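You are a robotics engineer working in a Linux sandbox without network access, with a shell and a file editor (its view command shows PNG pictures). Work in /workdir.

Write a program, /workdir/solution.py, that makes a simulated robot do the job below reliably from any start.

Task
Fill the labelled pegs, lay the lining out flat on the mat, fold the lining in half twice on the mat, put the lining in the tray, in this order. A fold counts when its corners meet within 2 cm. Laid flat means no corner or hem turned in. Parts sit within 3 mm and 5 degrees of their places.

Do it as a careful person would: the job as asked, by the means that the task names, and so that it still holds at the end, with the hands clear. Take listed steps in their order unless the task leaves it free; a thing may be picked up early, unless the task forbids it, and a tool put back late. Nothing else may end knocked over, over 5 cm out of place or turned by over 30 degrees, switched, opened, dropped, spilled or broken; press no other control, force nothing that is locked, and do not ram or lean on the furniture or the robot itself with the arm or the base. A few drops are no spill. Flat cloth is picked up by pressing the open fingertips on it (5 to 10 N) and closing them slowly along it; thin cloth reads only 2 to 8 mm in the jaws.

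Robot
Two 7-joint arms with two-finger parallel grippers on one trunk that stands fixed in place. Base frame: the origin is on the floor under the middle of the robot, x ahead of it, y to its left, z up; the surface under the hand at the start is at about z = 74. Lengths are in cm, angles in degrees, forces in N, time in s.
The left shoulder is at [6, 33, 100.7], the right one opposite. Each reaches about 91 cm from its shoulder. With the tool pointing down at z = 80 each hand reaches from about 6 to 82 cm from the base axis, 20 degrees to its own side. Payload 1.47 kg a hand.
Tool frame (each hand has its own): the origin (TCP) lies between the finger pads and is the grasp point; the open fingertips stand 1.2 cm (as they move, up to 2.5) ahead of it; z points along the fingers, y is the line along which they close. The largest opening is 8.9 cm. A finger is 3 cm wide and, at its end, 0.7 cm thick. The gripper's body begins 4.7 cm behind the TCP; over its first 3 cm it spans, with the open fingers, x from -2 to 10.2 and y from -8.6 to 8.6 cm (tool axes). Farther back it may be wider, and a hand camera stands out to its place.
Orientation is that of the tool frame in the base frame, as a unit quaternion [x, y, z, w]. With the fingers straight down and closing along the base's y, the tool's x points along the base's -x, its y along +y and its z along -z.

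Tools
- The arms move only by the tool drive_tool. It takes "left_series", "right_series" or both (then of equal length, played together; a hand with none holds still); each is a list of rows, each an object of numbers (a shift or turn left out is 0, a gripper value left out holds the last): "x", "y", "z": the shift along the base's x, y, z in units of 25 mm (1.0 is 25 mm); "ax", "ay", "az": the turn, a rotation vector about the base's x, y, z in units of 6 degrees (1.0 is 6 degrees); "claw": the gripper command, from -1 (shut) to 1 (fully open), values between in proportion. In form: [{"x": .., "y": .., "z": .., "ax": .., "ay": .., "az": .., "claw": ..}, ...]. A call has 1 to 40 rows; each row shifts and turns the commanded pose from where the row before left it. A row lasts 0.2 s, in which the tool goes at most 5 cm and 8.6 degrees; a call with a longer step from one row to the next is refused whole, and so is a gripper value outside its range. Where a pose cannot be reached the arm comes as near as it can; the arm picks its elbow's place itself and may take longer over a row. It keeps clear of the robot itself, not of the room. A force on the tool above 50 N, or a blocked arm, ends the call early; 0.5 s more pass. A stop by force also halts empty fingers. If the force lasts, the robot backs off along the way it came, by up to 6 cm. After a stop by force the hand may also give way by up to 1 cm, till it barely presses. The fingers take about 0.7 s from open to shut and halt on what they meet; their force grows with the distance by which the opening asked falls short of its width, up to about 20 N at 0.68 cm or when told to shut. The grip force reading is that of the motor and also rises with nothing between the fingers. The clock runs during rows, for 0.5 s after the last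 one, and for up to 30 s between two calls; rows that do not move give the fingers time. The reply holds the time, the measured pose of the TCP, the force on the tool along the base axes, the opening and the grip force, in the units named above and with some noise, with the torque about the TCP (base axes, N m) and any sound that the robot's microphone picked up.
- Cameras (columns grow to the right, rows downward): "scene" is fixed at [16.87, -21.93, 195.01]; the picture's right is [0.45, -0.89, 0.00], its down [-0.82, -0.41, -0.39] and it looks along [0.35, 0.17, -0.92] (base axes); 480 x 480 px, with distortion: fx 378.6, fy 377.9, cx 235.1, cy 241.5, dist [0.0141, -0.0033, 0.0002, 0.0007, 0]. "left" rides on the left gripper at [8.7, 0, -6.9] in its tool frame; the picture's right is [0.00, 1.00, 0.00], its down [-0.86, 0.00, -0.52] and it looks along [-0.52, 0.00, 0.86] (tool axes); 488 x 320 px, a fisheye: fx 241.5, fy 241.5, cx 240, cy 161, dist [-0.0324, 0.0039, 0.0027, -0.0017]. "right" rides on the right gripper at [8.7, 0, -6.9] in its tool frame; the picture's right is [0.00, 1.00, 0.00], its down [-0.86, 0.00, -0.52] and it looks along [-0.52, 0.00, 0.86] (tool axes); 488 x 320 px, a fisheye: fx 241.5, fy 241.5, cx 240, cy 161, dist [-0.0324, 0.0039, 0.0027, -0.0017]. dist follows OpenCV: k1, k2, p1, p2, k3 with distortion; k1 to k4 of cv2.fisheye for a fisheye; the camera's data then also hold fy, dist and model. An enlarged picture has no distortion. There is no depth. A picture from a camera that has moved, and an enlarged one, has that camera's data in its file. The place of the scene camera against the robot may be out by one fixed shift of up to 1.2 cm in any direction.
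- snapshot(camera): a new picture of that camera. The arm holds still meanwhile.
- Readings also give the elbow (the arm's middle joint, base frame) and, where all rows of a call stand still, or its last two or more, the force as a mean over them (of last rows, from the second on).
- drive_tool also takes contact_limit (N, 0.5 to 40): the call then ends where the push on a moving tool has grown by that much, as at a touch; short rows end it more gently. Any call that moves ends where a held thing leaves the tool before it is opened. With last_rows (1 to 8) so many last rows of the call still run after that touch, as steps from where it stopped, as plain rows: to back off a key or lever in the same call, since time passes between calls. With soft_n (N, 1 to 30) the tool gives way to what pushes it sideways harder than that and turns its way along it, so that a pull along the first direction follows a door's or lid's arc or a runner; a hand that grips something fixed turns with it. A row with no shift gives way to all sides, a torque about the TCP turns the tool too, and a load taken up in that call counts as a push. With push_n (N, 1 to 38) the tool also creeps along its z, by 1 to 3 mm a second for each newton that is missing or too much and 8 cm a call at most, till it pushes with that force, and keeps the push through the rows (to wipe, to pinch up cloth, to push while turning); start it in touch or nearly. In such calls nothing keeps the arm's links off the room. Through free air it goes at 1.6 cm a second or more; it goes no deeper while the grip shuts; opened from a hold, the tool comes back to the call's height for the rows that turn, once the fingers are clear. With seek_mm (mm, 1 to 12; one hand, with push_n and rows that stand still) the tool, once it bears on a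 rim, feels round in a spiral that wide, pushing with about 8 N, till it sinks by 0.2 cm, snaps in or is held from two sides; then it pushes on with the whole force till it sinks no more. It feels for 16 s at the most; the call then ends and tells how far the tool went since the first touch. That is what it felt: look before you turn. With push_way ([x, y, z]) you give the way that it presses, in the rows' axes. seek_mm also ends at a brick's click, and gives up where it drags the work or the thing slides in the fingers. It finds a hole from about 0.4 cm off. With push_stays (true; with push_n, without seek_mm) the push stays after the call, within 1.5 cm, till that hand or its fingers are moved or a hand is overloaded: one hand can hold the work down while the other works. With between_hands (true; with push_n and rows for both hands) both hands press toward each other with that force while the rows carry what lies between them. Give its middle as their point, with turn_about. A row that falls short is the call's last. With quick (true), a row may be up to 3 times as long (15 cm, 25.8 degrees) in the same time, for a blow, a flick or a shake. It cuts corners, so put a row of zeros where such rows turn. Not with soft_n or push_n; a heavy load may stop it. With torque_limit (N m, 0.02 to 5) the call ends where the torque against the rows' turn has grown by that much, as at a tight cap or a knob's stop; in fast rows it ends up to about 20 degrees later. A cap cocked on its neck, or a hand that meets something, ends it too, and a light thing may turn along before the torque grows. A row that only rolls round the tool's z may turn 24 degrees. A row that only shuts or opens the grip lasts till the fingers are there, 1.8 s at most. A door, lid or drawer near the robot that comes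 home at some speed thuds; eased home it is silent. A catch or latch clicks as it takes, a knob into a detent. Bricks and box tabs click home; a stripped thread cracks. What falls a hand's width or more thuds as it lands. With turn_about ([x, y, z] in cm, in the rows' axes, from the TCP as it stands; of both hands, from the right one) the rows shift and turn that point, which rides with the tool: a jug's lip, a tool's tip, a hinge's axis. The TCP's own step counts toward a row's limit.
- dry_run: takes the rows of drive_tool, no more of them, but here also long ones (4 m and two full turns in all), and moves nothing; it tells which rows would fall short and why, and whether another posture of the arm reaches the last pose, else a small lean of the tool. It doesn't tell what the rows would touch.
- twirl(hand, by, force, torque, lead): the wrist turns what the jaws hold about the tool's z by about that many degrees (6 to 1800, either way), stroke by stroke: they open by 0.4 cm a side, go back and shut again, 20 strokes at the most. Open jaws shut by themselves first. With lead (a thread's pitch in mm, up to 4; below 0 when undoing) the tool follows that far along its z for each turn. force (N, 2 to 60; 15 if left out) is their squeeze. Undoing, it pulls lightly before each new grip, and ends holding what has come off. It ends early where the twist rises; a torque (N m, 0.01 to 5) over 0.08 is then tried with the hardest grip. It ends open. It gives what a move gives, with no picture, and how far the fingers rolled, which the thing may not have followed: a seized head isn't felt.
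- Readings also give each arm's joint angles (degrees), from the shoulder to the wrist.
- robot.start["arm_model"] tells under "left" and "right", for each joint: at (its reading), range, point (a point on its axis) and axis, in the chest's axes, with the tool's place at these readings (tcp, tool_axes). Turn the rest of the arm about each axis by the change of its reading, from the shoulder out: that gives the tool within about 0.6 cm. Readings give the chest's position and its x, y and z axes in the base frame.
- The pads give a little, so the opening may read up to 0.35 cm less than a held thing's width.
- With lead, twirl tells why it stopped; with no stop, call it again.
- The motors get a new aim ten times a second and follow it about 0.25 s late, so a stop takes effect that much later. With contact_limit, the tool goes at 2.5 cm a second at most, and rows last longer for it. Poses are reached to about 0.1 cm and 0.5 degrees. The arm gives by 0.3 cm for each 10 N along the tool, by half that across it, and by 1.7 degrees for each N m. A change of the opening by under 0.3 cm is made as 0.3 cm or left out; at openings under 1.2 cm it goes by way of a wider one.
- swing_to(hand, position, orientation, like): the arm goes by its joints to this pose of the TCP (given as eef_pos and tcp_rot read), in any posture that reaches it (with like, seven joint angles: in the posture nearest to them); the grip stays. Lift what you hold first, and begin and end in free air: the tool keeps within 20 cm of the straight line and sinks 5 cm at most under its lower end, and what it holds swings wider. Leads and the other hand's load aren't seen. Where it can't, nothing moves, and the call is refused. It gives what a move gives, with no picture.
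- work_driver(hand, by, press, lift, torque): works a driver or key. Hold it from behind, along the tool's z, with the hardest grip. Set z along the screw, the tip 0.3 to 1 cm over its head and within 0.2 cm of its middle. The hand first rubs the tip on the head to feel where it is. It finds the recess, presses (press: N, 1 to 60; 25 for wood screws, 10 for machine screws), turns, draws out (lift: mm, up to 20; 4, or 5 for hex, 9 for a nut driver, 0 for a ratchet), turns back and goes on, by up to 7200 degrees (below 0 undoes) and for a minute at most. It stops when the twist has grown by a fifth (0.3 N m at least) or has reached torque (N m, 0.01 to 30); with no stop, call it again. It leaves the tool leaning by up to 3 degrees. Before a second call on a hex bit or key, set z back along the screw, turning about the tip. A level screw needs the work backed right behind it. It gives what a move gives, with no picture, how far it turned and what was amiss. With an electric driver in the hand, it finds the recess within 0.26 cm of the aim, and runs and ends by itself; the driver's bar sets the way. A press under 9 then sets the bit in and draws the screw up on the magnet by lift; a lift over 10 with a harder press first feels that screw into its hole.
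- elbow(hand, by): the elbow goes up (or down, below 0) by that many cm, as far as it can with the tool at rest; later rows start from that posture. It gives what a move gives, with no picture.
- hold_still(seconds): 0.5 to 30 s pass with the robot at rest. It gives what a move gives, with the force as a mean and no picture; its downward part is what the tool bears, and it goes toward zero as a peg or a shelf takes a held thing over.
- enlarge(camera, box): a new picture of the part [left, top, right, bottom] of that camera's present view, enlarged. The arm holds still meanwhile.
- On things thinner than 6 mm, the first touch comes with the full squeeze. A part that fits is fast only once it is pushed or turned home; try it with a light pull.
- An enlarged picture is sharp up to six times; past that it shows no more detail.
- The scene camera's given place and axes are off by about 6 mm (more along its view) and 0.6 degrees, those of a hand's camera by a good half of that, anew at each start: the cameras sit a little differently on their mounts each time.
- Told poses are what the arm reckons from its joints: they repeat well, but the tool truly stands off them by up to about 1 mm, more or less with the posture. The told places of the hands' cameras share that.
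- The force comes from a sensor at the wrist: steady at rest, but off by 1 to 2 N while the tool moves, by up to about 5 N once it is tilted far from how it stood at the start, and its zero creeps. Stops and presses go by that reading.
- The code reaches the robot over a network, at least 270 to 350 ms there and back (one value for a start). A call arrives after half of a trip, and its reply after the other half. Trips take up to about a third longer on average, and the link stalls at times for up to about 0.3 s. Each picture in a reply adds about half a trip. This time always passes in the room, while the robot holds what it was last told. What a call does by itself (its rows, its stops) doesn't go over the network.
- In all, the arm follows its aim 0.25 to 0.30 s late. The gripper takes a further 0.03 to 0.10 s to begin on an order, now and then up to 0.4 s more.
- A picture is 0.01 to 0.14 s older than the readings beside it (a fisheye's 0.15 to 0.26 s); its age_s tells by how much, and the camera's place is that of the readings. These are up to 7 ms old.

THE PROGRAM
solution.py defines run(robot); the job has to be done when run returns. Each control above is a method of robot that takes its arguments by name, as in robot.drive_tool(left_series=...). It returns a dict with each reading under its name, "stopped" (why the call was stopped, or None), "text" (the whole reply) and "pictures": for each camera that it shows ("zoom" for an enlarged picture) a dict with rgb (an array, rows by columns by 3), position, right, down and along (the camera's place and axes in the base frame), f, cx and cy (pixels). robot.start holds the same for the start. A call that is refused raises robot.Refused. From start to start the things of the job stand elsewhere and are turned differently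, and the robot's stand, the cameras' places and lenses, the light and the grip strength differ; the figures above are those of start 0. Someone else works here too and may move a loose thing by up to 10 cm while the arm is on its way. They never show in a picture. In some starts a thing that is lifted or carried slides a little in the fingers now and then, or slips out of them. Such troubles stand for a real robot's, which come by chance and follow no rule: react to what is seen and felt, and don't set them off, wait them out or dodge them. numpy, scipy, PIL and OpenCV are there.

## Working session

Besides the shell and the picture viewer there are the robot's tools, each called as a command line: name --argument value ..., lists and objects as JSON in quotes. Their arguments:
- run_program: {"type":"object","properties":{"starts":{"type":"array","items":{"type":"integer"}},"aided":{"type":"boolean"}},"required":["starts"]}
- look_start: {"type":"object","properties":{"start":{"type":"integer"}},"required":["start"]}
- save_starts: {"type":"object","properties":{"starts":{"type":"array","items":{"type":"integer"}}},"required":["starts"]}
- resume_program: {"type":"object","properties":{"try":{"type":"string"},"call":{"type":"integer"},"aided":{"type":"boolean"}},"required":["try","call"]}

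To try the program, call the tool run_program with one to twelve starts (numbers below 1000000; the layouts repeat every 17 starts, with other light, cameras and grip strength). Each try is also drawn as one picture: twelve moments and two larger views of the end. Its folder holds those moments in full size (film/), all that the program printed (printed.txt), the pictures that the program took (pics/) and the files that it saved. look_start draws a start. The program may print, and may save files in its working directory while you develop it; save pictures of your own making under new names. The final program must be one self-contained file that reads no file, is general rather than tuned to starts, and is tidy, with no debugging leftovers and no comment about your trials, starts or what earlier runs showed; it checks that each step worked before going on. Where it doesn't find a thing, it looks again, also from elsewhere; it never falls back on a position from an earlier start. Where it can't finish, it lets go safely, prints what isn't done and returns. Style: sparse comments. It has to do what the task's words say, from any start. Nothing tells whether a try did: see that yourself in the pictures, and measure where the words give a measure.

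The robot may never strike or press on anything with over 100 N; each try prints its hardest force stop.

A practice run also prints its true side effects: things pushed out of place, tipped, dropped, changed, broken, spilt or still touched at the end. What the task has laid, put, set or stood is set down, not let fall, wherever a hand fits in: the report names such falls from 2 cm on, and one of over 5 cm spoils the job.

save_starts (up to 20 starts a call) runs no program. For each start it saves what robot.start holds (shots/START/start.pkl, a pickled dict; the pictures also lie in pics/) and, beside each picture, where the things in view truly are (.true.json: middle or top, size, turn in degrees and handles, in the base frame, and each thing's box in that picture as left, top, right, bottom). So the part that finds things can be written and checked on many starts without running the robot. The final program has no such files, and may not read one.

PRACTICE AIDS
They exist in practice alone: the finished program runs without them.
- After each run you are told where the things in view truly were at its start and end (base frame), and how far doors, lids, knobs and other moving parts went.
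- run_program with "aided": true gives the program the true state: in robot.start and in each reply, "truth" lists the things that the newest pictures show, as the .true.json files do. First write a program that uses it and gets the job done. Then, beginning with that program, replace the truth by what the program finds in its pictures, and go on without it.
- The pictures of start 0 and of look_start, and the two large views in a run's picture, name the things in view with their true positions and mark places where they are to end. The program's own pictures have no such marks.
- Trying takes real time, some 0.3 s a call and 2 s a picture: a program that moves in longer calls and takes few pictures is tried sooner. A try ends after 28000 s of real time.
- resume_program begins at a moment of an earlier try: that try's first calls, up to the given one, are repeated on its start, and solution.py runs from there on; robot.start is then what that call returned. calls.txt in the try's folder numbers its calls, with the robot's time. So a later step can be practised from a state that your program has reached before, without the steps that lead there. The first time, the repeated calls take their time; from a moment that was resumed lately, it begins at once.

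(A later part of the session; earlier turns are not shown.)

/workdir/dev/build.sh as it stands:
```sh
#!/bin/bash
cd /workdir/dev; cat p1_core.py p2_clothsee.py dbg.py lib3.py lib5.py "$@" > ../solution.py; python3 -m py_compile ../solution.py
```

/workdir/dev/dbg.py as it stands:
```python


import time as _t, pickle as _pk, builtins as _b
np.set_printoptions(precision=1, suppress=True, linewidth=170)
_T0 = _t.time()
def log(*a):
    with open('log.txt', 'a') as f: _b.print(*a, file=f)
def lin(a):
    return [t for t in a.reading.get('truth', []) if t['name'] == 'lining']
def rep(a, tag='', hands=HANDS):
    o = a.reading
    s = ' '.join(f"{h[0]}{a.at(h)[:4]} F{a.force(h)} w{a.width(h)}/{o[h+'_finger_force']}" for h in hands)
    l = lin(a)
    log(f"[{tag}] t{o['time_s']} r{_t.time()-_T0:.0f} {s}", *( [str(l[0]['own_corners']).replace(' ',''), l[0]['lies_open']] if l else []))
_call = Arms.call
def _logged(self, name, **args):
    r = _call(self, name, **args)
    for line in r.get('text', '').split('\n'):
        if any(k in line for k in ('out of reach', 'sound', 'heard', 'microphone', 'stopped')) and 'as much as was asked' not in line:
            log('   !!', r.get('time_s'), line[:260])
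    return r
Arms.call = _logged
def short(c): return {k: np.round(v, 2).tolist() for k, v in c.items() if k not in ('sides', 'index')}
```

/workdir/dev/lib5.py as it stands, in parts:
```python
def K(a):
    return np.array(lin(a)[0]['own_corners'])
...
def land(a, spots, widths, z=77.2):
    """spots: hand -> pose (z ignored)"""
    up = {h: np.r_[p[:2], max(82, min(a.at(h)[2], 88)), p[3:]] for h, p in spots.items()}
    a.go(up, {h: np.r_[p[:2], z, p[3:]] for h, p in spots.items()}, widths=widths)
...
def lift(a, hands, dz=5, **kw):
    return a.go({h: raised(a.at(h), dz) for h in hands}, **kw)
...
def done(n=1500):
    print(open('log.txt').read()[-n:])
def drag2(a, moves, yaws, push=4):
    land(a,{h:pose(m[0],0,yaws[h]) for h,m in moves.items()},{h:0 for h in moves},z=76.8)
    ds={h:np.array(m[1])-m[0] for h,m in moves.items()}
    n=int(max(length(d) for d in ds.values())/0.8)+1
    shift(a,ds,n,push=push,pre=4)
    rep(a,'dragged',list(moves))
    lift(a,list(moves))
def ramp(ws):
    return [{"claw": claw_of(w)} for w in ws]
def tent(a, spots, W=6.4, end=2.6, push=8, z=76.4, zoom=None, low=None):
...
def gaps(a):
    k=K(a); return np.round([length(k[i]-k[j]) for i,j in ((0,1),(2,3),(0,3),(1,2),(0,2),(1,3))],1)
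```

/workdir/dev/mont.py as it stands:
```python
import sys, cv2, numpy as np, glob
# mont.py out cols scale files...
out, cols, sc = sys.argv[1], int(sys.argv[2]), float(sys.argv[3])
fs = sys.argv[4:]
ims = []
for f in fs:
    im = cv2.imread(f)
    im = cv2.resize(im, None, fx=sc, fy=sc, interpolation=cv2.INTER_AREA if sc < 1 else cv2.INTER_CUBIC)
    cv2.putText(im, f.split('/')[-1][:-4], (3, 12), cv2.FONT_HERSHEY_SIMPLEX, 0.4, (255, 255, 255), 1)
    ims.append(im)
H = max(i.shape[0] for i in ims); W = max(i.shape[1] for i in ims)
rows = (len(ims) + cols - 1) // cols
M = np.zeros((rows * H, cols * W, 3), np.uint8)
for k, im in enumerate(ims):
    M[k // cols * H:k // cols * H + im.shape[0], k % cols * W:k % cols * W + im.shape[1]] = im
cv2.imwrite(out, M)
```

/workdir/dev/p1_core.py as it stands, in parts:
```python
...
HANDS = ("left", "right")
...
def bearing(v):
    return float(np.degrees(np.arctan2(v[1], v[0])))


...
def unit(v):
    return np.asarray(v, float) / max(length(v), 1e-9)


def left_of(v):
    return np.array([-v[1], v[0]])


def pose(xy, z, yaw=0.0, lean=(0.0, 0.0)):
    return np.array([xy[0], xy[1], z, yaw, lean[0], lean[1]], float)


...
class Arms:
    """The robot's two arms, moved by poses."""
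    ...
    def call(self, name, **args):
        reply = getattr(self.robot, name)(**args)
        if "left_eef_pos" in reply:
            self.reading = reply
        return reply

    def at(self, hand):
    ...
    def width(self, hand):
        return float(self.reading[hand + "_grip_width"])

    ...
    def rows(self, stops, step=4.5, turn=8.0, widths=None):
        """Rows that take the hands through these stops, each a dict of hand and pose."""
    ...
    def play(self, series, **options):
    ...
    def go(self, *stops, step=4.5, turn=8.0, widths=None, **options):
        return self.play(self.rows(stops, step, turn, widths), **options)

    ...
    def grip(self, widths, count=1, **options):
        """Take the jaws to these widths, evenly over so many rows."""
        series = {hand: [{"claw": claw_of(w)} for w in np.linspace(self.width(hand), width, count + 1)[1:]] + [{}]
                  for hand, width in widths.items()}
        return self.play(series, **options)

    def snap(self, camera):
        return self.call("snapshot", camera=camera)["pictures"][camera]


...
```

resume_program --try "027_start3" --call 116 --aided true

```text
start 3: the program ran to its end; ended at 323 s after 30 calls; force stops 0; side effects: none; picture: runs/038_start3/film.png
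truly, at the start (base frame, cm): spool of red thread middle [31.9, 15.8, 77.3], turned -26.0 degrees; roll of teal binding middle [30.7, 33.3, 75.8], turned 163.0 degrees; roll of black webbing middle [32.5, 22.4, 76.0], turned -97.0 degrees; lining middle [49.7, 19.2, 76.0], its own corners [[46.0, 21.7, 74.1], [41.8, 11.9, 75.5], [58.5, 20.6, 74.1], [52.6, 33.5, 74.1]], 28% lying open; mat top [54.5, -8.0, 74.0], turned -90.0 degrees; tray top [37.7, -42.0, 74.5], turned -90.0 degrees; trimmings board middle [30.6, 25.6, 74.4], turned -102.0 degrees; leaflet middle [77.5, -13.3, 87.3], turned -72.0 degrees; tray middle [41.5, -42.0, 76.5], turned -90.0 degrees
truly, at the end (base frame, cm): spool of red thread middle [32.0, 25.8, 77.3], turned -26.0 degrees; roll of teal binding middle [30.8, 43.3, 75.8], turned 163.0 degrees; roll of black webbing middle [32.6, 32.4, 76.0], turned -97.0 degrees; lining middle [44.9, -8.9, 74.8], its own corners [[39.3, 1.6, 74.9], [36.1, -3.8, 74.6], [33.5, -4.1, 74.3], [37.1, -1.0, 74.9]], 28% lying open; mat top [54.5, -8.0, 74.0], turned -90.0 degrees; tray top [37.7, -42.0, 74.5], turned -90.0 degrees; leaflet middle [77.5, -13.3, 87.3], turned -72.0 degrees; tray middle [41.5, -42.0, 76.5], turned -90.0 degrees; trimmings board middle [30.7, 35.6, 74.4], turned -102.0 degrees
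17.5 76.71 2.0 0.8 [-0.1 -0.1  0.1  0. ] outer 0.1 inner 0.2 75.6
   !! 276.6 stopped in row 1 (right hand): the held thing left the tool; the commanded pose is now the measured one
12 76.71 2.05 2.2 [-0.4 -0.5  0.6  0.7] outer 1.1 inner 1.1 77.8
7 76.74 2.09 2.0 [-1.3 -1.1  1.4  1.6] outer 2.9 inner 2.5 78.5
landed 77.22 8.89 0.0 [-1.8 -1.5 -0.2  0.1] outer 1.9 inner 1.3 77.6
tent 76.91 4.11 2.4 [-3.9 -3.7  1.7  2.3] outer 6.2 inner 5.4 78.1
shut 76.96 1.12 20.4 [-5.4 -4.5  2.8  4.2] outer 9.6 inner 7.3 78.5
[] t311.5 r145 l[41.2 -0.1 77.  90. ] F[-1.6 -0.3 10.4] w1.12/20.4 r[  41.3  -14.3   76.9 -269.7] F[ 0.1 -0.1  0.7] w0.44/22.3 [[51.8,2.1,74.1],[51.8,-0.3,74.1],[28.1,-0.8,74.1],[29.4,-0.4,74.3]] 0.38
[up] t314.9 r161 l[31.2  0.1 90.7 90.2] F[ 0.1 -0.5 -0.1] w1.08/19.9 r[  31.3  -14.3   91.  -269.7] F[0.2 0.  0. ] w0.44/22.0 [[32.5,1.9,76.8],[33.1,-2.0,74.1],[29.7,-2.3,74.1],[30.6,-0.4,75.5]] 0.08
[down] t318.7 r180 l[50.3 -0.2 78.  90.3] F[ 0.1 -0.1 -0.2] w1.08/19.9 r[  50.3  -14.3   77.9 -269.7] F[-0.3  0.1  1.9] w0.44/22.4 [[39.3,1.7,74.9],[36.2,-3.9,74.7],[33.6,-4.1,74.3],[37.3,-0.9,75.1]] 0.24
[fold2] t322.4 r195  [[39.3,1.6,74.9],[36.1,-3.8,74.6],[33.5,-4.1,74.3],[37.1,-1.0,74.9]] 0.28
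[6.3 4.8 3.4 2.6 8.2 3. ] 76.6
```

```bash
cd /workdir; python3 dev/mont.py tmp/m.png 3 0.9 $(ls runs/038_start3/pics/*.png | tail -5)
```

```text
(no output)
```

View /workdir/tmp/m.png

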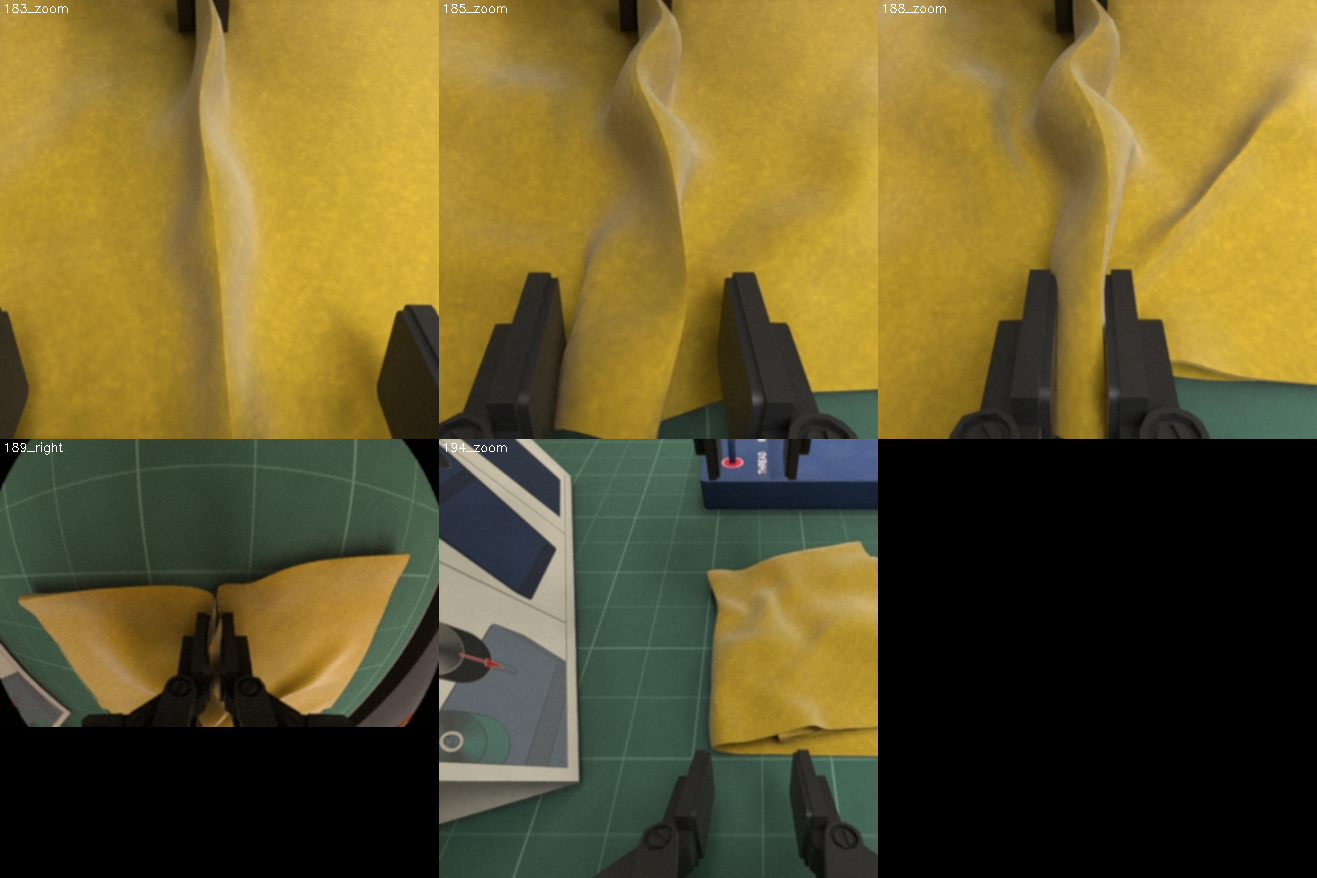

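```bash
cd /workdir/dev
cat > e22.py <<'E'
def run(robot):
    a = Arms(robot)
    k=K(a)[:,:2]; log(K(a))
    # pre-crease both hems
    r,l=(k[1]+k[2])/2,(k[0]+k[3])/2
    r=r+[0.3,0]
    v=unit(l-r); y=bearing(v)-90
    a.go({'left':pose([41,15],88,90),'right':pose([41,-25],88,-90)})
    W=4.0
    land(a,{'left':pose(l-2.4*v,0,y+90),'right':pose(r+2.4*v,0,y-90)},{h:W for h in HANDS},z=76.8)
    a.play({h:[{}]*3+ramp(np.linspace(W,0,5)[1:])+[{}] for h in HANDS}, push_n=8)
    rep(a,'crease')
    a.play({h:[{}]+ramp(np.linspace(0.4,W+1,6)[1:]) for h in HANDS}, push_n=6)
    lift(a,HANDS,4)
    rep(a,'creased')
    for h in HANDS: a.call('enlarge',camera=h,box=[150,70,340,260])
    k=K(a)[:,:2]
    mn,mf=(k[2]+k[3])/2,(k[0]+k[1])/2
    u=unit(mf-mn); y=bearing(u)
    a.go({'left':pose([30,15],88,0),'right':pose([54,-20],88,0)})
    tent(a,{'left':pose(mn+3*u,0,y),'right':pose(mf-3*u,0,y)})
    P={h:a.at(h) for h in HANDS}
    def S(dy,z,l=0): return {h:np.r_[p[0],p[1]+dy,z,p[3],0,l] for h,p in P.items()}
    a.go(S(0,85),S(16,97),step=2.5)
    rep(a,'up')
    a.go(S(16,95),S(9,93.5),S(1,88,10),S(-8,80,35),S(-11,78.3,35),step=2)
    rep(a,'down')
    a.grip({'left':3,'right':3},1)
    a.go(S(-13,82,35),S(-10,90,0),step=2)
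    rep(a,'fold1',[]); log(gaps(a))
    a.go({'right':pose([41,-22],90,-270),'left':pose([41,22],92,270)})
    k0=K(a); k=k0[:,:2]
    mn,mf=k[3],k[0]
    u=unit(mf-mn); y=bearing(u); c=(mf+mn)/2; v=left_of(u)
    def st(w,h,box=None):
        d=(K(a)-k0)[:,0]
        log(w,round(a.at(h)[2],2),a.width(h),a.reading[h+'_finger_force'],d,'outer %.1f inner %.1f'%(d[3]-d[0],d[2]-d[1]),lin(a)[0]['top_z'])
        if box: a.call('enlarge',camera=h,box=box)
    W=6.4; B=[175,110,315,250]
    land(a,{'left':pose(c-2.6*v,0,y+270),'right':pose(c-16.5*v,0,y-270)},{h:W for h in HANDS},z=76.5)
    st('landed','left',B)
    a.play({h:[{}]*4+ramp(np.linspace(W,4.5,3)[1:]) for h in HANDS}, push_n=11)
    st('tent','left',B)
    a.play({h:ramp(np.linspace(4.5,2.6,3)[1:]) for h in HANDS}, push_n=11)
    st('tent','left',B)
    lift(a,HANDS,0.8)
    a.grip({h:0 for h in HANDS})
    st('shut','left',B); rep(a)
    P={h:a.at(h) for h in HANDS}
    def S(dx,z,l=0): return {h:np.r_[p[0]+dx,p[1],z,p[3],l,0] for h,p in P.items()}
    a.go(S(0,85),S(-12,95),step=2.5)
    rep(a,'up')
    a.go(S(-12,92),S(-7,90.5,-10),S(-1,86,-20),S(6,80,-35),S(9,78,-35),step=2)
    rep(a,'down')
    a.grip({'left':2.5,'right':2.5},1)
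    a.go(S(11,82,-35),S(9,90),step=2)
    rep(a,'fold2',[]); log(gaps(a))
    a.call('enlarge',camera='left',box=[60,20,330,290])
    done(4500)
E
./build.sh e22.py
```

```text
(no output)
```

resume_program --try "019_start3" --call 102 --aided true

```text
start 3: the program ran to its end; ended at 307 s after 31 calls; force stops 0; side effects: none; picture: runs/039_start3/film.png
truly, at the start (base frame, cm): spool of red thread middle [31.9, 15.8, 77.3], turned -26.0 degrees; roll of teal binding middle [30.7, 33.3, 75.8], turned 163.0 degrees; roll of black webbing middle [32.5, 22.4, 76.0], turned -97.0 degrees; lining middle [49.7, 19.2, 76.0], its own corners [[46.0, 21.7, 74.1], [41.8, 11.9, 75.5], [58.5, 20.6, 74.1], [52.6, 33.5, 74.1]], 28% lying open; mat top [54.5, -8.0, 74.0], turned -90.0 degrees; tray top [37.7, -42.0, 74.5], turned -90.0 degrees; trimmings board middle [30.6, 25.6, 74.4], turned -102.0 degrees; leaflet middle [77.5, -13.3, 87.3], turned -72.0 degrees; tray middle [41.5, -42.0, 76.5], turned -90.0 degrees
truly, at the end (base frame, cm): spool of red thread middle [32.0, 25.8, 77.3], turned -26.0 degrees; roll of teal binding middle [30.8, 43.3, 75.8], turned 163.0 degrees; roll of black webbing middle [32.6, 32.4, 76.0], turned -97.0 degrees; lining middle [41.5, -8.6, 75.1], its own corners [[34.4, 0.6, 74.7], [34.8, -4.6, 74.1], [30.5, -7.9, 74.6], [35.3, -0.4, 74.4]], 27% lying open; mat top [54.5, -8.0, 74.0], turned -90.0 degrees; tray top [37.7, -42.0, 74.5], turned -90.0 degrees; leaflet middle [77.5, -13.3, 87.3], turned -72.0 degrees; tray middle [41.5, -42.0, 76.5], turned -90.0 degrees; trimmings board middle [30.7, 35.6, 74.4], turned -102.0 degrees
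.8 -24.8  74.9]
 [ 25.4 -25.2  74.1]
 [ 25.3  13.8  74.1]]
[crease] t240.5 r32 l[41.3 11.2 76.7 90.3] F[-0.5 -0.2  7.8] w0.29/6.4 r[ 41.6 -22.5  76.6 -89.9] F[ 0.1 -0.   7.9] w0.29/11.1 [[55.3,13.8,74.1],[55.4,-24.8,74.9],[27.3,-25.6,74.1],[27.0,13.9,74.2]] 0.89
[creased] t244.8 r43 l[41.1 11.3 80.2 90.5] F[ 0.2 -0.1  0.1] w5.04/0.1 r[ 41.4 -22.6  80.4 -89.6] F[0.1 0.1 0.1] w4.99/0.1 [[55.7,13.3,74.1],[55.9,-24.6,74.9],[25.5,-24.8,74.1],[26.4,13.8,74.1]] 0.93
[tent] t255.9 r59 l[29.1 -5.7 76.7 -0.5] F[0.2 0.6 9.2] w2.64/1.0 r[53.1 -5.6 76.7 -0.3] F[-0.5 -0.1  8.6] w2.64/1.5 [[57.4,11.5,74.1],[56.7,-22.7,74.9],[25.1,-23.2,74.1],[25.4,11.9,74.2]] 0.89
76.5
   !! 257.2 stopped in row 1 (left hand): the held thing left the tool; the commanded pose is now the measured one
[shut] t259.0 r67 l[29.  -5.5 77.2 -0.3] F[ 0.3 -0.3  1. ] w0.29/21.9 r[52.9 -5.6 76.9 -0.2] F[0.1 0.  0.2] w1.28/21.9 [[57.1,11.2,74.1],[55.6,-23.0,74.9],[24.0,-21.4,74.1],[24.9,10.3,74.1]] 0.86
77.3
[up] t263.1 r83 l[29.  10.3 96.9 -0.5] F[ 0.  -0.4  0.1] w0.29/21.4 r[52.9 10.4 97.  -0.3] F[-0.1 -0.1  0. ] w1.28/22.0 [[56.6,11.4,78.0],[54.3,8.9,77.1],[24.7,9.5,77.6],[25.5,9.7,77.7]] 0.11
[down] t269.2 r116 l[ 29.  -16.5  78.3  -0.2] F[ 0.  -0.3 -0.1] w0.29/21.7 r[ 52.9 -16.6  78.5  -0.4] F[-0.1  0.3  0.4] w1.23/22.1 [[56.6,1.2,74.1],[54.3,0.4,74.1],[24.6,1.0,74.1],[24.9,1.3,74.2]] 0.47
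[fold1] t273.3 r130  [[56.7,1.3,74.1],[54.3,0.5,74.1],[24.6,1.1,74.1],[24.9,1.3,74.2]] 0.49
[ 2.5  0.4 31.8 29.7 32.1 29.4]
landed 76.48 6.36 0.0 [-0.2  0.   0.   0. ] outer 0.2 inner 0.0 76.2
tent 76.64 4.6 2.1 [-0.4  0.   1.   1.1] outer 1.5 inner 1.0 76.1
tent 76.82 2.64 2.0 [-1.5 -0.4  2.1  2.3] outer 3.8 inner 2.5 76.3
shut 76.97 1.23 21.0 [-1.7 -0.6  2.   2.2] outer 3.9 inner 2.6 76.5
[] t293.4 r187 l[ 40.7  -1.3  77.  269.8] F[ 0.1 -1.3  0.2] w1.23/21.0 r[  40.8  -15.1   77.1 -269.8] F[-0.1  1.1  2.1] w0.33/22.5 [[55.0,2.0,74.1],[53.7,0.9,74.1],[26.6,0.8,74.1],[27.1,1.0,74.2]] 0.43
[up] t297.0 r204 l[ 28.7  -1.3  95.  269.8] F[ 0.1 -2.4 -0.4] w1.23/21.4 r[  28.8  -15.2   95.  -269.8] F[0.  2.3 0.3] w0.33/22.0 [[30.3,0.7,77.9],[32.0,-3.8,74.1],[26.9,-5.0,74.2],[27.5,0.7,79.6]] 0.11
[down] t301.9 r231 l[ 49.8  -1.3  78.  269.9] F[ 0.1 -2.2  0.2] w1.21/20.7 r[  49.8  -15.2   78.  -270.2] F[0.1 1.8 0.3] w0.33/21.6 [[34.4,0.6,74.7],[34.8,-4.6,74.1],[30.5,-7.8,74.5],[35.3,-0.4,74.4]] 0.24
[fold2] t306.7 r243  [[34.4,0.6,74.7],[34.8,-4.6,74.1],[30.5,-7.9,74.6],[35.3,-0.4,74.4]] 0.27
[5.2 8.9 1.4 5.4 9.4 4.2]
```

```bash
cd /workdir; python3 dev/mont.py tmp/m.png 4 0.75 $(ls runs/039_start3/pics/*.png | tail -7)
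```

```text
(no output)
```

View /workdir/tmp/m.png

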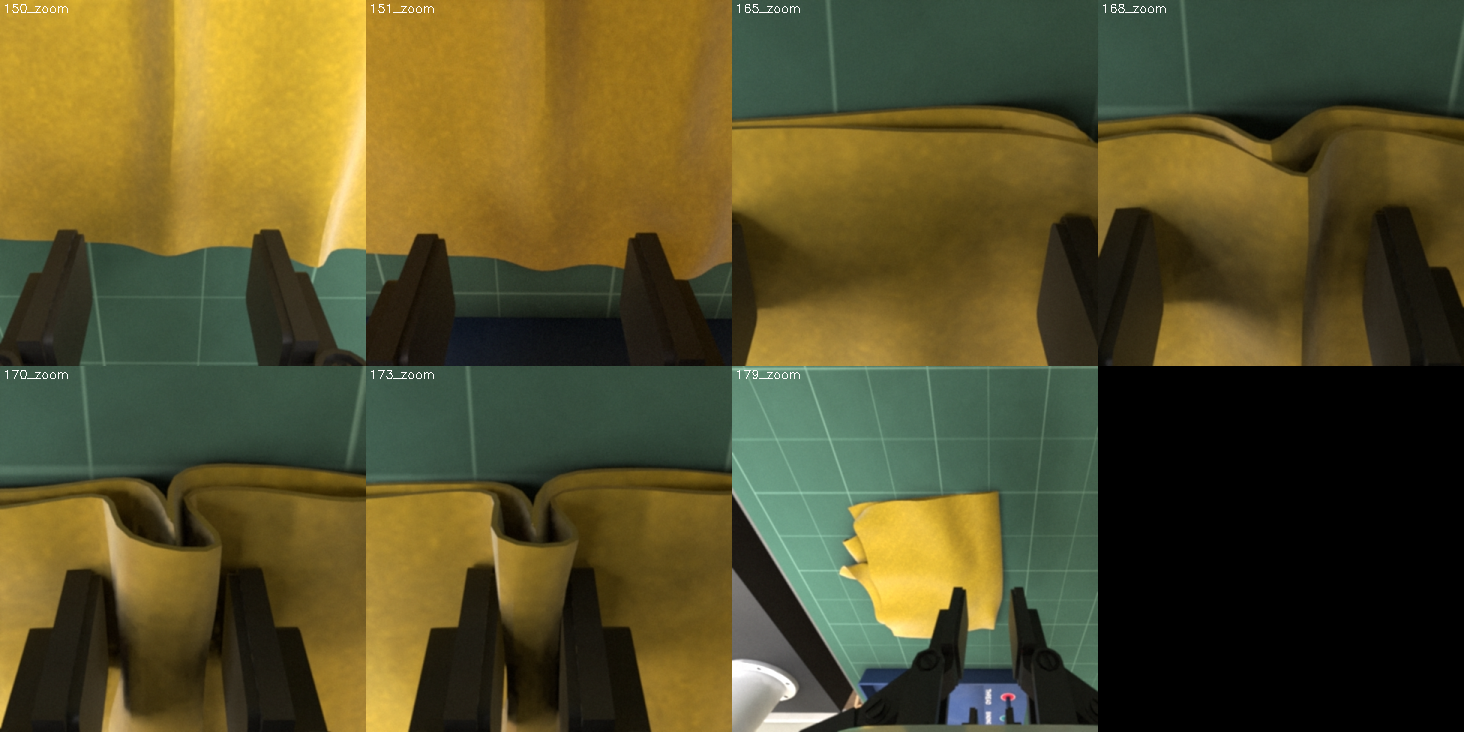

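```bash
cd /workdir/dev
cat > e23.py <<'E'
def run(robot):
    a = Arms(robot)
    k=K(a)[:,:2]
    a.go({'right':pose([31,-16],90,-270),'left':pose([31,12],92,270)})
    drag2(a,{'left':([29.7,-1],[23,5]),'right':([29.7,-15],[23,-9])},{'left':270,'right':-270},push=5)
    rep(a,'over')
    a.go({'right':pose([28,-16],90,-180),'left':pose([28,15],92,180)})
    a.go({'right':pose([28,-22],88,0,[0,30]),'left':pose([28,18],88,0,[0,-30])})
    for cam in ('left','right','scene'): a.snap(cam)
    for lean in (45,55):
        ser=a.rows([{'right':pose([19.5,-15],76,0,[0,lean]),'left':pose([19.5,11],76,0,[0,-lean])},{'right':pose([19.5,-10.5],74,0,[0,lean]),'left':pose([19.5,6.5],74,0,[0,-lean])}])
        r=a.call('dry_run',left_series=ser['left'],right_series=ser['right']); log(r['text'][:600])
    a.go({'right':pose([19.5,-17],80,0,[0,45]),'left':pose([19.5,13],80,0,[0,-45])},widths={h:4 for h in HANDS})
    rep(a,'ready')
    for cam in ('left','right'): a.snap(cam)
    done(3500)
E
./build.sh e23.py
```

```text
(no output)
```

resume_program --try "027_start3" --call 116 --aided true

```text
start 3: the program ran to its end; ended at 295 s after 14 calls; force stops 0; side effects: none; picture: runs/040_start3/film.png
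truly, at the start (base frame, cm): spool of red thread middle [31.9, 15.8, 77.3], turned -26.0 degrees; roll of teal binding middle [30.7, 33.3, 75.8], turned 163.0 degrees; roll of black webbing middle [32.5, 22.4, 76.0], turned -97.0 degrees; lining middle [49.7, 19.2, 76.0], its own corners [[46.0, 21.7, 74.1], [41.8, 11.9, 75.5], [58.5, 20.6, 74.1], [52.6, 33.5, 74.1]], 28% lying open; mat top [54.5, -8.0, 74.0], turned -90.0 degrees; tray top [37.7, -42.0, 74.5], turned -90.0 degrees; trimmings board middle [30.6, 25.6, 74.4], turned -102.0 degrees; leaflet middle [77.5, -13.3, 87.3], turned -72.0 degrees; tray middle [41.5, -42.0, 76.5], turned -90.0 degrees
truly, at the end (base frame, cm): spool of red thread middle [32.0, 25.8, 77.3], turned -26.0 degrees; roll of teal binding middle [30.8, 43.3, 75.8], turned 163.0 degrees; roll of black webbing middle [32.6, 32.4, 76.0], turned -97.0 degrees; lining middle [38.8, -5.1, 74.2], its own corners [[54.2, 4.7, 74.1], [53.3, 2.7, 74.1], [22.6, 3.4, 74.1], [22.4, 4.0, 74.3]], 51% lying open; mat top [54.5, -8.0, 74.0], turned -90.0 degrees; tray top [37.7, -42.0, 74.5], turned -90.0 degrees; trimmings board middle [30.7, 35.6, 74.4], turned -102.0 degrees; tray middle [41.5, -42.0, 76.5], turned -90.0 degrees
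   !! 277.7 stopped in row 11 (right hand): the arm was blocked (forearm on the robot's body); the commanded pose is now the measured one
[dragged] t277.7 r25 l[ 27.2   1.1  76.7 270.2] F[ 0.1 -0.4  1.7] w0.0/18.0 r[  27.5  -13.    76.7 -271.1] F[-0.1  0.3  0.7] w0.0/18.2 [[54.2,4.7,74.1],[53.3,2.7,74.1],[22.8,3.4,74.1],[22.6,4.0,74.3]] 0.5
[over] t279.1 r30 l[ 27.2   1.2  81.7 270.2] F[-0.1 -0.1  0. ] w0.0/17.7 r[  27.4  -13.1   81.7 -271.2] F[-0.1  0.2  0.3] w0.0/17.6 [[54.2,4.7,74.1],[53.3,2.7,74.1],[22.6,3.4,74.1],[22.4,4.0,74.3]] 0.51
left hand would fall short: row 3, 4 (row 3: the arm would meet the robot's body; short by 1.4 cm and 1.0 degrees; another posture of the arm reaches the last pose)
right hand would fall short: row 2, 3, 4 (row 2: the arm would meet the robot's body; short by 0.9 cm and 1.0 degrees; another posture of the arm reaches the last pose)
left hand would fall short: row 3, 4 (row 3: the arm would meet the robot's body; short by 2.8 cm and 4.0 degrees; another posture of the arm reaches the last pose)
right hand would fall short: row 3, 4 (row 3: the arm would meet the robot's body; short by 4.0 cm and 6.0 degrees; another posture of the arm reaches the last pose)
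   !! 293.7 left hand out of reach, approached as far as the arm can: row 2 (row 2: joint 4 at its end (1 is at the shoulder); short by 2.1 cm and 2.0 degrees)
   !! 293.7 right hand out of reach, approached as far as the arm can: row 2 (row 2: joint 4 at its end (1 is at the shoulder); short by 2.1 cm and 2.0 degrees)
[ready] t293.7 r48 l[23.7 15.5 83.9  0.2] F[ 0.2 -0.3  0.2] w4.0/0.0 r[ 23.8 -19.4  84.   -0.4] F[-0.2  0.   0.6] w4.0/0.0 [[54.2,4.7,74.1],[53.3,2.7,74.1],[22.6,3.4,74.1],[22.4,4.0,74.3]] 0.51
```

```bash
cd /workdir; python3 dev/mont.py tmp/m.png 3 1 $(ls runs/040_start3/pics/*.png | tail -5)
```

```text
(no output)
```

View /workdir/tmp/m.png

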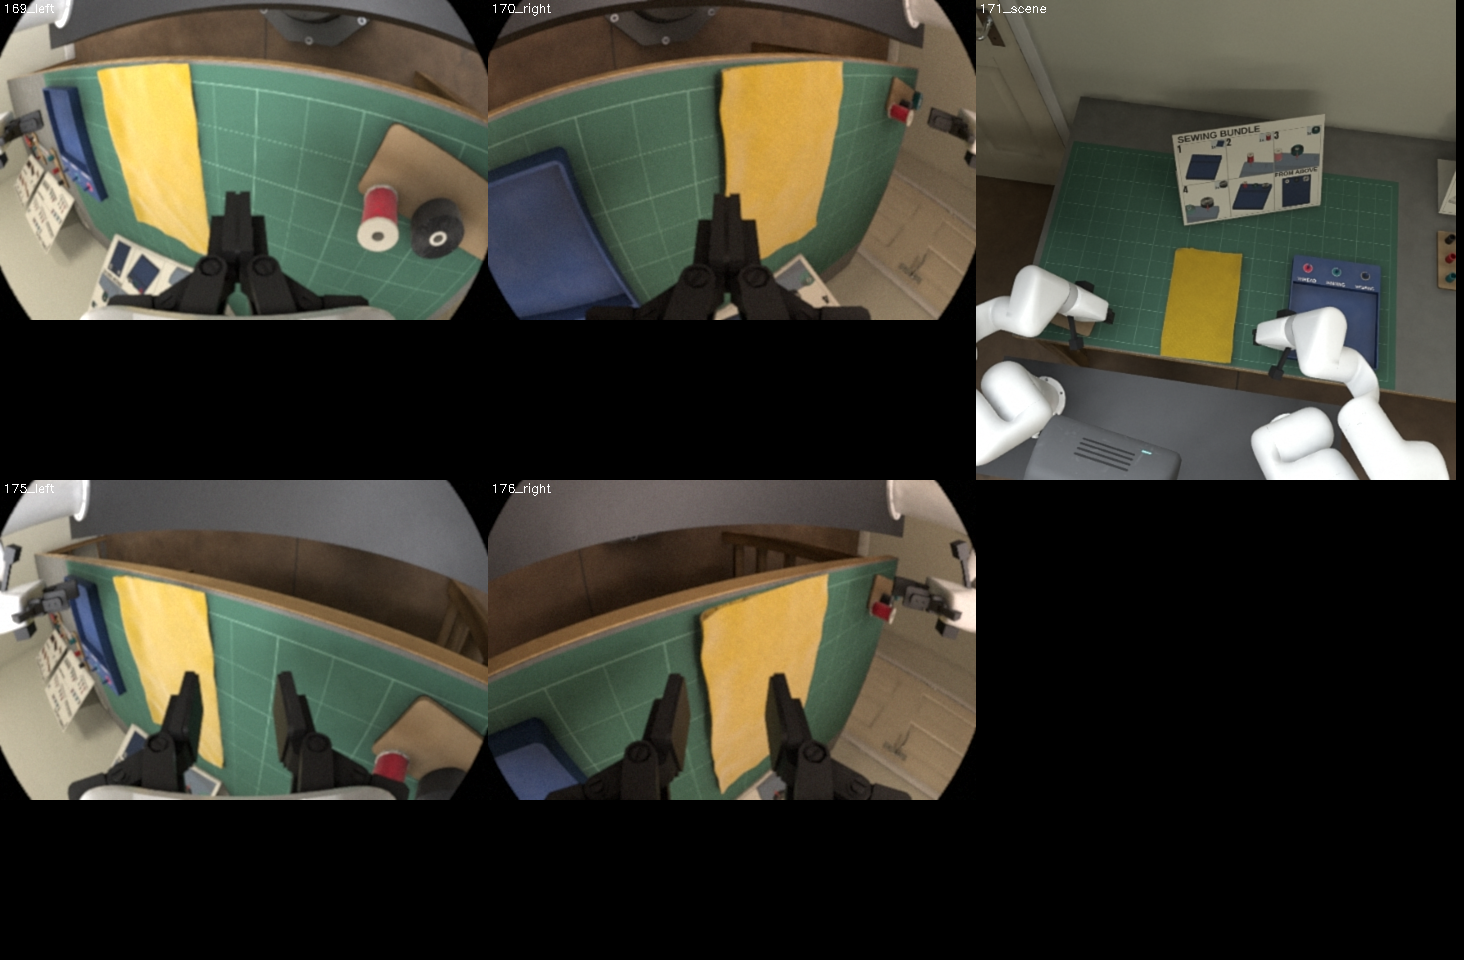

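```bash
cd /workdir/dev
cat > e24.py <<'E'
def run(robot):
    a = Arms(robot)
    k0=K(a); k=k0[:,:2]
    a.go({'right':pose([50,-22],90,-270),'left':pose([50,22],92,270)})
    def st(w,h=None,box=None):
        log(w,[(round(a.at(h)[2],2),a.width(h),a.reading[h+'_finger_force']) for h in HANDS],str(K(a).tolist()).replace(' ',''))
        if box: a.call('enlarge',camera=h,box=box)
    W=5.0; B=[175,110,315,250]
    land(a,{'left':pose([55.4,-1.0],0,270,[-3,0]),'right':pose([55.4,-15],0,-270,[-3,0])},{h:W for h in HANDS},z=76.6)
    st('landed','left',B)
    a.play({h:[{}]*4+ramp(np.linspace(W,2.2,4)[1:]) for h in HANDS}, push_n=9)
    st('tent','left',B)
    a.play({h:ramp(np.linspace(2.2,0,4)[1:])+[{}] for h in HANDS}, push_n=9)
    st('shut','left',B); a.call('enlarge',camera='right',box=B)
    P={h:a.at(h) for h in HANDS}
    def S(x,z,l=0): return {h:np.r_[x,p[1],z,p[3],l,0] for h,p in P.items()}
    a.go(S(54,82),S(49,88,10),S(42,90,20),step=2)
    st('top','left',[120,70,370,320])
    a.go(S(35,87,30),S(30,82,35),S(28,79,35),step=2)
    st('down','left',[120,70,370,320])
    a.grip({'left':2.5,'right':2.5},1)
    a.go(S(27,83,35),S(32,90),step=2)
    st('end'); log(gaps(a))
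    a.call('enlarge',camera='left',box=[130,20,400,290])
    done(4500)
E
./build.sh e24.py
```

```text
(no output)
```

resume_program --try "027_start3" --call 116 --aided true

```text
start 3: the program ran to its end; ended at 297 s after 15 calls; force stops 0; side effects: none; picture: runs/041_start3/film.png
truly, at the start (base frame, cm): spool of red thread middle [31.9, 15.8, 77.3], turned -26.0 degrees; roll of teal binding middle [30.7, 33.3, 75.8], turned 163.0 degrees; roll of black webbing middle [32.5, 22.4, 76.0], turned -97.0 degrees; lining middle [49.7, 19.2, 76.0], its own corners [[46.0, 21.7, 74.1], [41.8, 11.9, 75.5], [58.5, 20.6, 74.1], [52.6, 33.5, 74.1]], 28% lying open; mat top [54.5, -8.0, 74.0], turned -90.0 degrees; tray top [37.7, -42.0, 74.5], turned -90.0 degrees; trimmings board middle [30.6, 25.6, 74.4], turned -102.0 degrees; leaflet middle [77.5, -13.3, 87.3], turned -72.0 degrees; tray middle [41.5, -42.0, 76.5], turned -90.0 degrees
truly, at the end (base frame, cm): spool of red thread middle [32.0, 25.8, 77.3], turned -26.0 degrees; roll of teal binding middle [30.8, 43.3, 75.8], turned 163.0 degrees; roll of black webbing middle [32.6, 32.4, 76.0], turned -97.0 degrees; lining middle [34.0, -7.4, 74.6], its own corners [[31.1, 2.0, 75.4], [31.7, 0.6, 74.8], [27.2, 1.2, 74.1], [27.0, 1.8, 74.4]], 24% lying open; mat top [54.5, -8.0, 74.0], turned -90.0 degrees; tray top [37.7, -42.0, 74.5], turned -90.0 degrees; tray middle [41.5, -42.0, 76.5], turned -90.0 degrees; trimmings board middle [30.7, 35.6, 74.4], turned -102.0 degrees
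landed [(np.float64(76.61), 4.95, 0.6), (np.float64(76.61), 4.99, 0.0)] [[57.1,2.4,74.1],[56.2,0.3,74.1],[25.3,1.4,74.1],[25.2,2.1,74.3]]
tent [(np.float64(76.74), 2.16, 2.0), (np.float64(76.64), 2.2, 1.9)] [[55.6,2.2,75.1],[56.1,-0.4,74.1],[26.7,1.5,74.1],[26.5,2.2,74.3]]
shut [(np.float64(76.76), 1.41, 21.8), (np.float64(76.7), 0.84, 22.2)] [[55.4,2.2,75.3],[55.8,-0.6,74.1],[27.2,1.2,74.1],[27.1,1.8,74.3]]
top [(np.float64(89.41), 1.41, 21.1), (np.float64(89.4), 0.53, 14.2)] [[42.5,2.3,88.1],[43.5,-0.5,87.1],[27.2,1.2,74.1],[27.1,1.8,74.3]]
   !! 293.0 right hand out of reach, approached as far as the arm can: row 8 (row 8: the arm would meet the robot's body; short by 1.8 cm and 1.0 degrees)
down [(np.float64(82.03), 1.36, 20.8), (np.float64(83.27), 0.53, 14.8)] [[30.8,2.2,81.0],[32.0,-0.6,80.3],[27.2,1.2,74.1],[27.1,1.8,74.3]]
   !! 296.0 right hand out of reach, approached as far as the arm can: row 1 (row 1: the arm would meet the robot's body; short by 1.2 cm and 0.0 degrees)
end [(np.float64(82.32), 2.49, 0.1), (np.float64(83.25), 2.53, 0.1)] [[31.1,2.0,75.4],[31.7,0.6,74.8],[27.2,1.2,74.1],[27.0,1.8,74.4]]
[1.6 0.7 4.2 4.6 4.2 4.9]
```

```bash
cd /workdir; python3 dev/mont.py tmp/m.png 4 0.75 $(ls runs/041_start3/pics/*.png | tail -7)
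```

```text
(no output)
```

View /workdir/tmp/m.png

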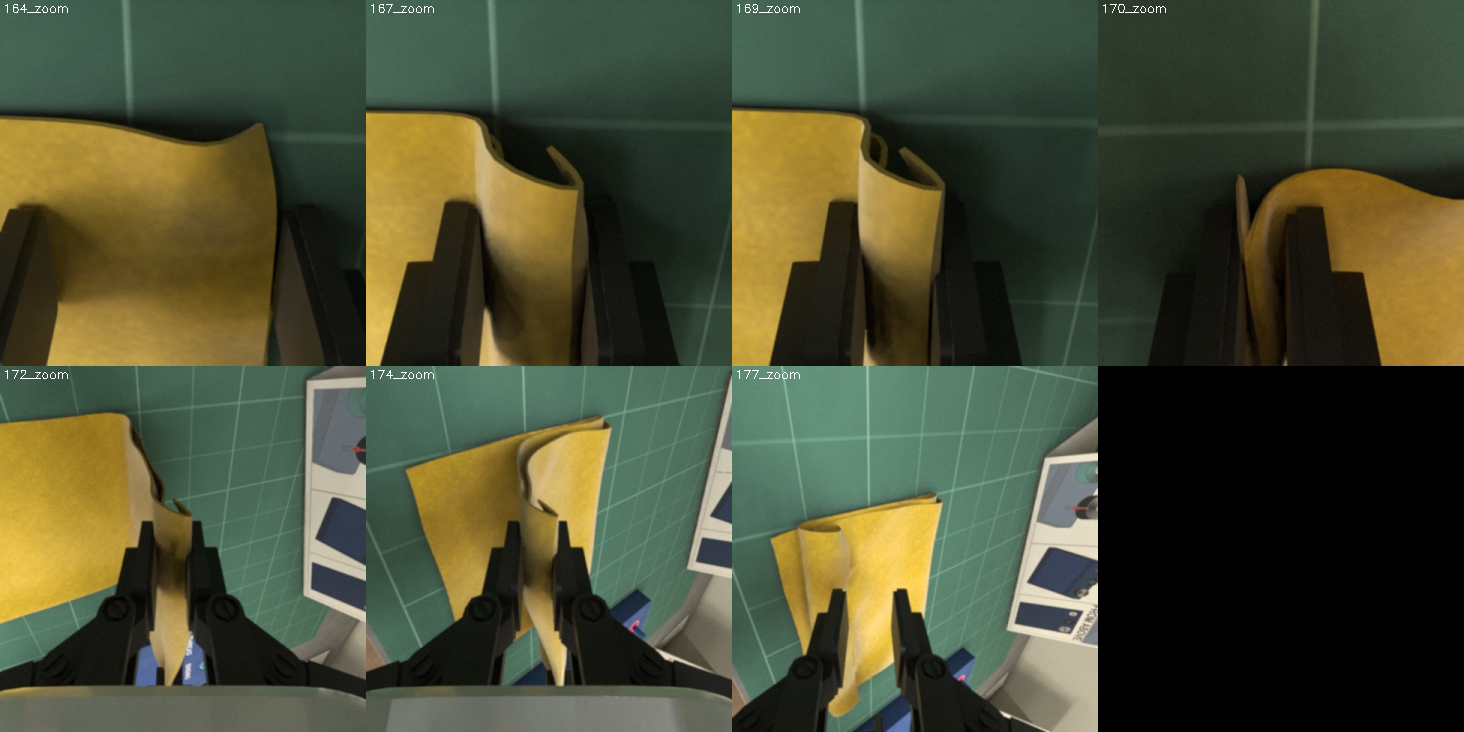

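```bash
cd /workdir/dev
cat > e25.py <<'E'
import json
def run(robot):
    a = Arms(robot)
    T={t['name']:t for t in robot.start['truth']}
    json.dump(robot.start['truth'],open('truth0.json','w'))
    y0=T['mat']['top'][1] if 'mat' in T else -8
    yl=0 if a.at('left')[3]<180 else 0
    a.go({'left':pose([39,26],98,5,[-16,0]),'right':pose([46,y0-34],97,-8,[-16,0])})
    a.snap('left'); a.snap('right')
    json.dump(a.reading['truth'],open('truth1.json','w'))
    a.call('enlarge',camera='left',box=[100,0,390,200])
    a.call('enlarge',camera='right',box=[160,90,330,240])
    a.go({'right':pose([53.5,y0-34],86,-8)})
    a.snap('right')
    a.call('enlarge',camera='right',box=[190,70,300,180])
    json.dump(a.reading['truth'],open('truth2.json','w'))
    print(a.reading['time_s'],_t.time()-_T0)
E
./build.sh e25.py; python3 - <<'E'
import json,glob
for s in range(17):
    seen={}
    for f in glob.glob(f'/workdir/shots/{s}/pics/*.true.json'):
        d=json.load(open(f)); d=d if isinstance(d,list) else d.get('things',d)
        for t in d:
            if any(k in t['name'] for k in('spool','roll')): seen[t['name']]=t
    print(s,[(n.split()[-2][:3],t['middle'],t.get('tilt',t.get('tilted',''))) for n,t in seen.items()])
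print(t)
E
```

```text
Traceback (most recent call last):
  File "<stdin>", line 8, in <module>
KeyError: 'middle'
```

```bash
cd /workdir; python3 - <<'E'
import json,glob
for s in range(17):
    seen={}
    for f in glob.glob(f'/workdir/shots/{s}/pics/*.true.json'):
        d=json.load(open(f)); d=d if isinstance(d,list) else d.get('things',d)
        for t in d:
            if t['name'].startswith(('spool of red','roll of')): seen[t['name']]=t
    print(s,[(n.split()[-2][:3],t.get('middle',t.get('top')),t.get('size')) for n,t in seen.items()])
print(seen)
E
```

```text
0 [('red', None, [3.4, 3.4, 5.0]), ('tea', None, [5.2, 5.2, 2.0]), ('bla', None, [5.6, 5.6, 2.5])]
1 [('red', None, [3.4, 3.4, 5.0]), ('tea', None, [5.2, 5.2, 2.0]), ('bla', None, [5.6, 5.6, 2.5])]
2 [('red', None, [3.4, 3.4, 5.0]), ('tea', None, [5.2, 5.2, 2.0]), ('bla', None, [5.6, 5.6, 2.5])]
3 [('red', None, [3.4, 3.4, 5.0]), ('tea', None, [5.2, 5.2, 2.0]), ('bla', None, [5.6, 5.6, 2.5])]
4 [('red', None, [3.4, 3.4, 5.0]), ('tea', None, [5.2, 5.2, 2.0]), ('bla', None, [5.6, 5.6, 2.5])]
5 [('red', None, [3.4, 3.4, 5.0]), ('tea', None, [5.2, 5.2, 2.0]), ('bla', None, [5.6, 5.6, 2.5])]
6 [('red', None, [3.4, 3.4, 5.0]), ('tea', None, [5.2, 5.2, 2.0]), ('bla', None, [5.6, 5.6, 2.5])]
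7 [('red', None, [3.4, 3.4, 5.0]), ('tea', None, [5.2, 5.2, 2.0]), ('bla', None, [5.6, 5.6, 2.5])]
8 [('red', None, [3.4, 3.4, 5.0]), ('tea', None, [5.2, 5.2, 2.0]), ('bla', None, [5.6, 5.6, 2.5])]
9 [('red', None, [3.4, 3.4, 5.0]), ('tea', None, [5.2, 5.2, 2.0]), ('bla', None, [5.6, 5.6, 2.5])]
10 [('red', None, [3.4, 3.4, 5.0]), ('tea', None, [5.2, 5.2, 2.0]), ('bla', None, [5.6, 5.6, 2.5])]
11 [('red', None, [3.4, 3.4, 5.0]), ('tea', None, [5.2, 5.2, 2.0]), ('bla', None, [5.6, 5.6, 2.5])]
12 [('red', None, [3.4, 3.4, 5.0]), ('tea', None, [5.2, 5.2, 2.0]), ('bla', None, [5.6, 5.6, 2.5])]
13 [('red', None, [3.4, 3.4, 5.0]), ('tea', None, [5.2, 5.2, 2.0]), ('bla', None, [5.6, 5.6, 2.5])]
14 [('red', None, [3.4, 3.4, 5.0]), ('tea', None, [5.2, 5.2, 2.0]), ('bla', None, [5.6, 5.6, 2.5])]
15 [('red', None, [3.4, 3.4, 5.0]), ('tea', None, [5.2, 5.2, 2.0]), ('bla', None, [5.6, 5.6, 2.5])]
16 [('red', None, [3.4, 3.4, 5.0]), ('tea', None, [5.2, 5.2, 2.0]), ('bla', None, [5.6, 5.6, 2.5])]
{'spool of red thread': {'name': 'spool of red thread', 'centre': [30.9, 14.9, 75.6], 'size': [3.4, 3.4, 5.0], 'yaw': -179.0, 'tilt': 90, 'foot_top_z': [73.6, 77.7], 'box': [154, 29, 193, 53]}, 'roll of teal binding': {'name': 'roll of teal binding', 'centre': [31.2, 43.5, 75.8], 'size': [5.2, 5.2, 2.0], 'yaw': 135.0, 'tilt': 0, 'foot_top_z': [74.8, 76.8], 'box': [328, 30, 366, 66]}, 'roll of black webbing': {'name': 'roll of black webbing', 'centre': [29.5, 31.3, 76.0], 'size': [5.6, 5.6, 2.5], 'yaw': -88.0, 'tilt': 0, 'foot_top_z': [74.8, 77.3], 'box': [258, 13, 299, 50]}}
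```

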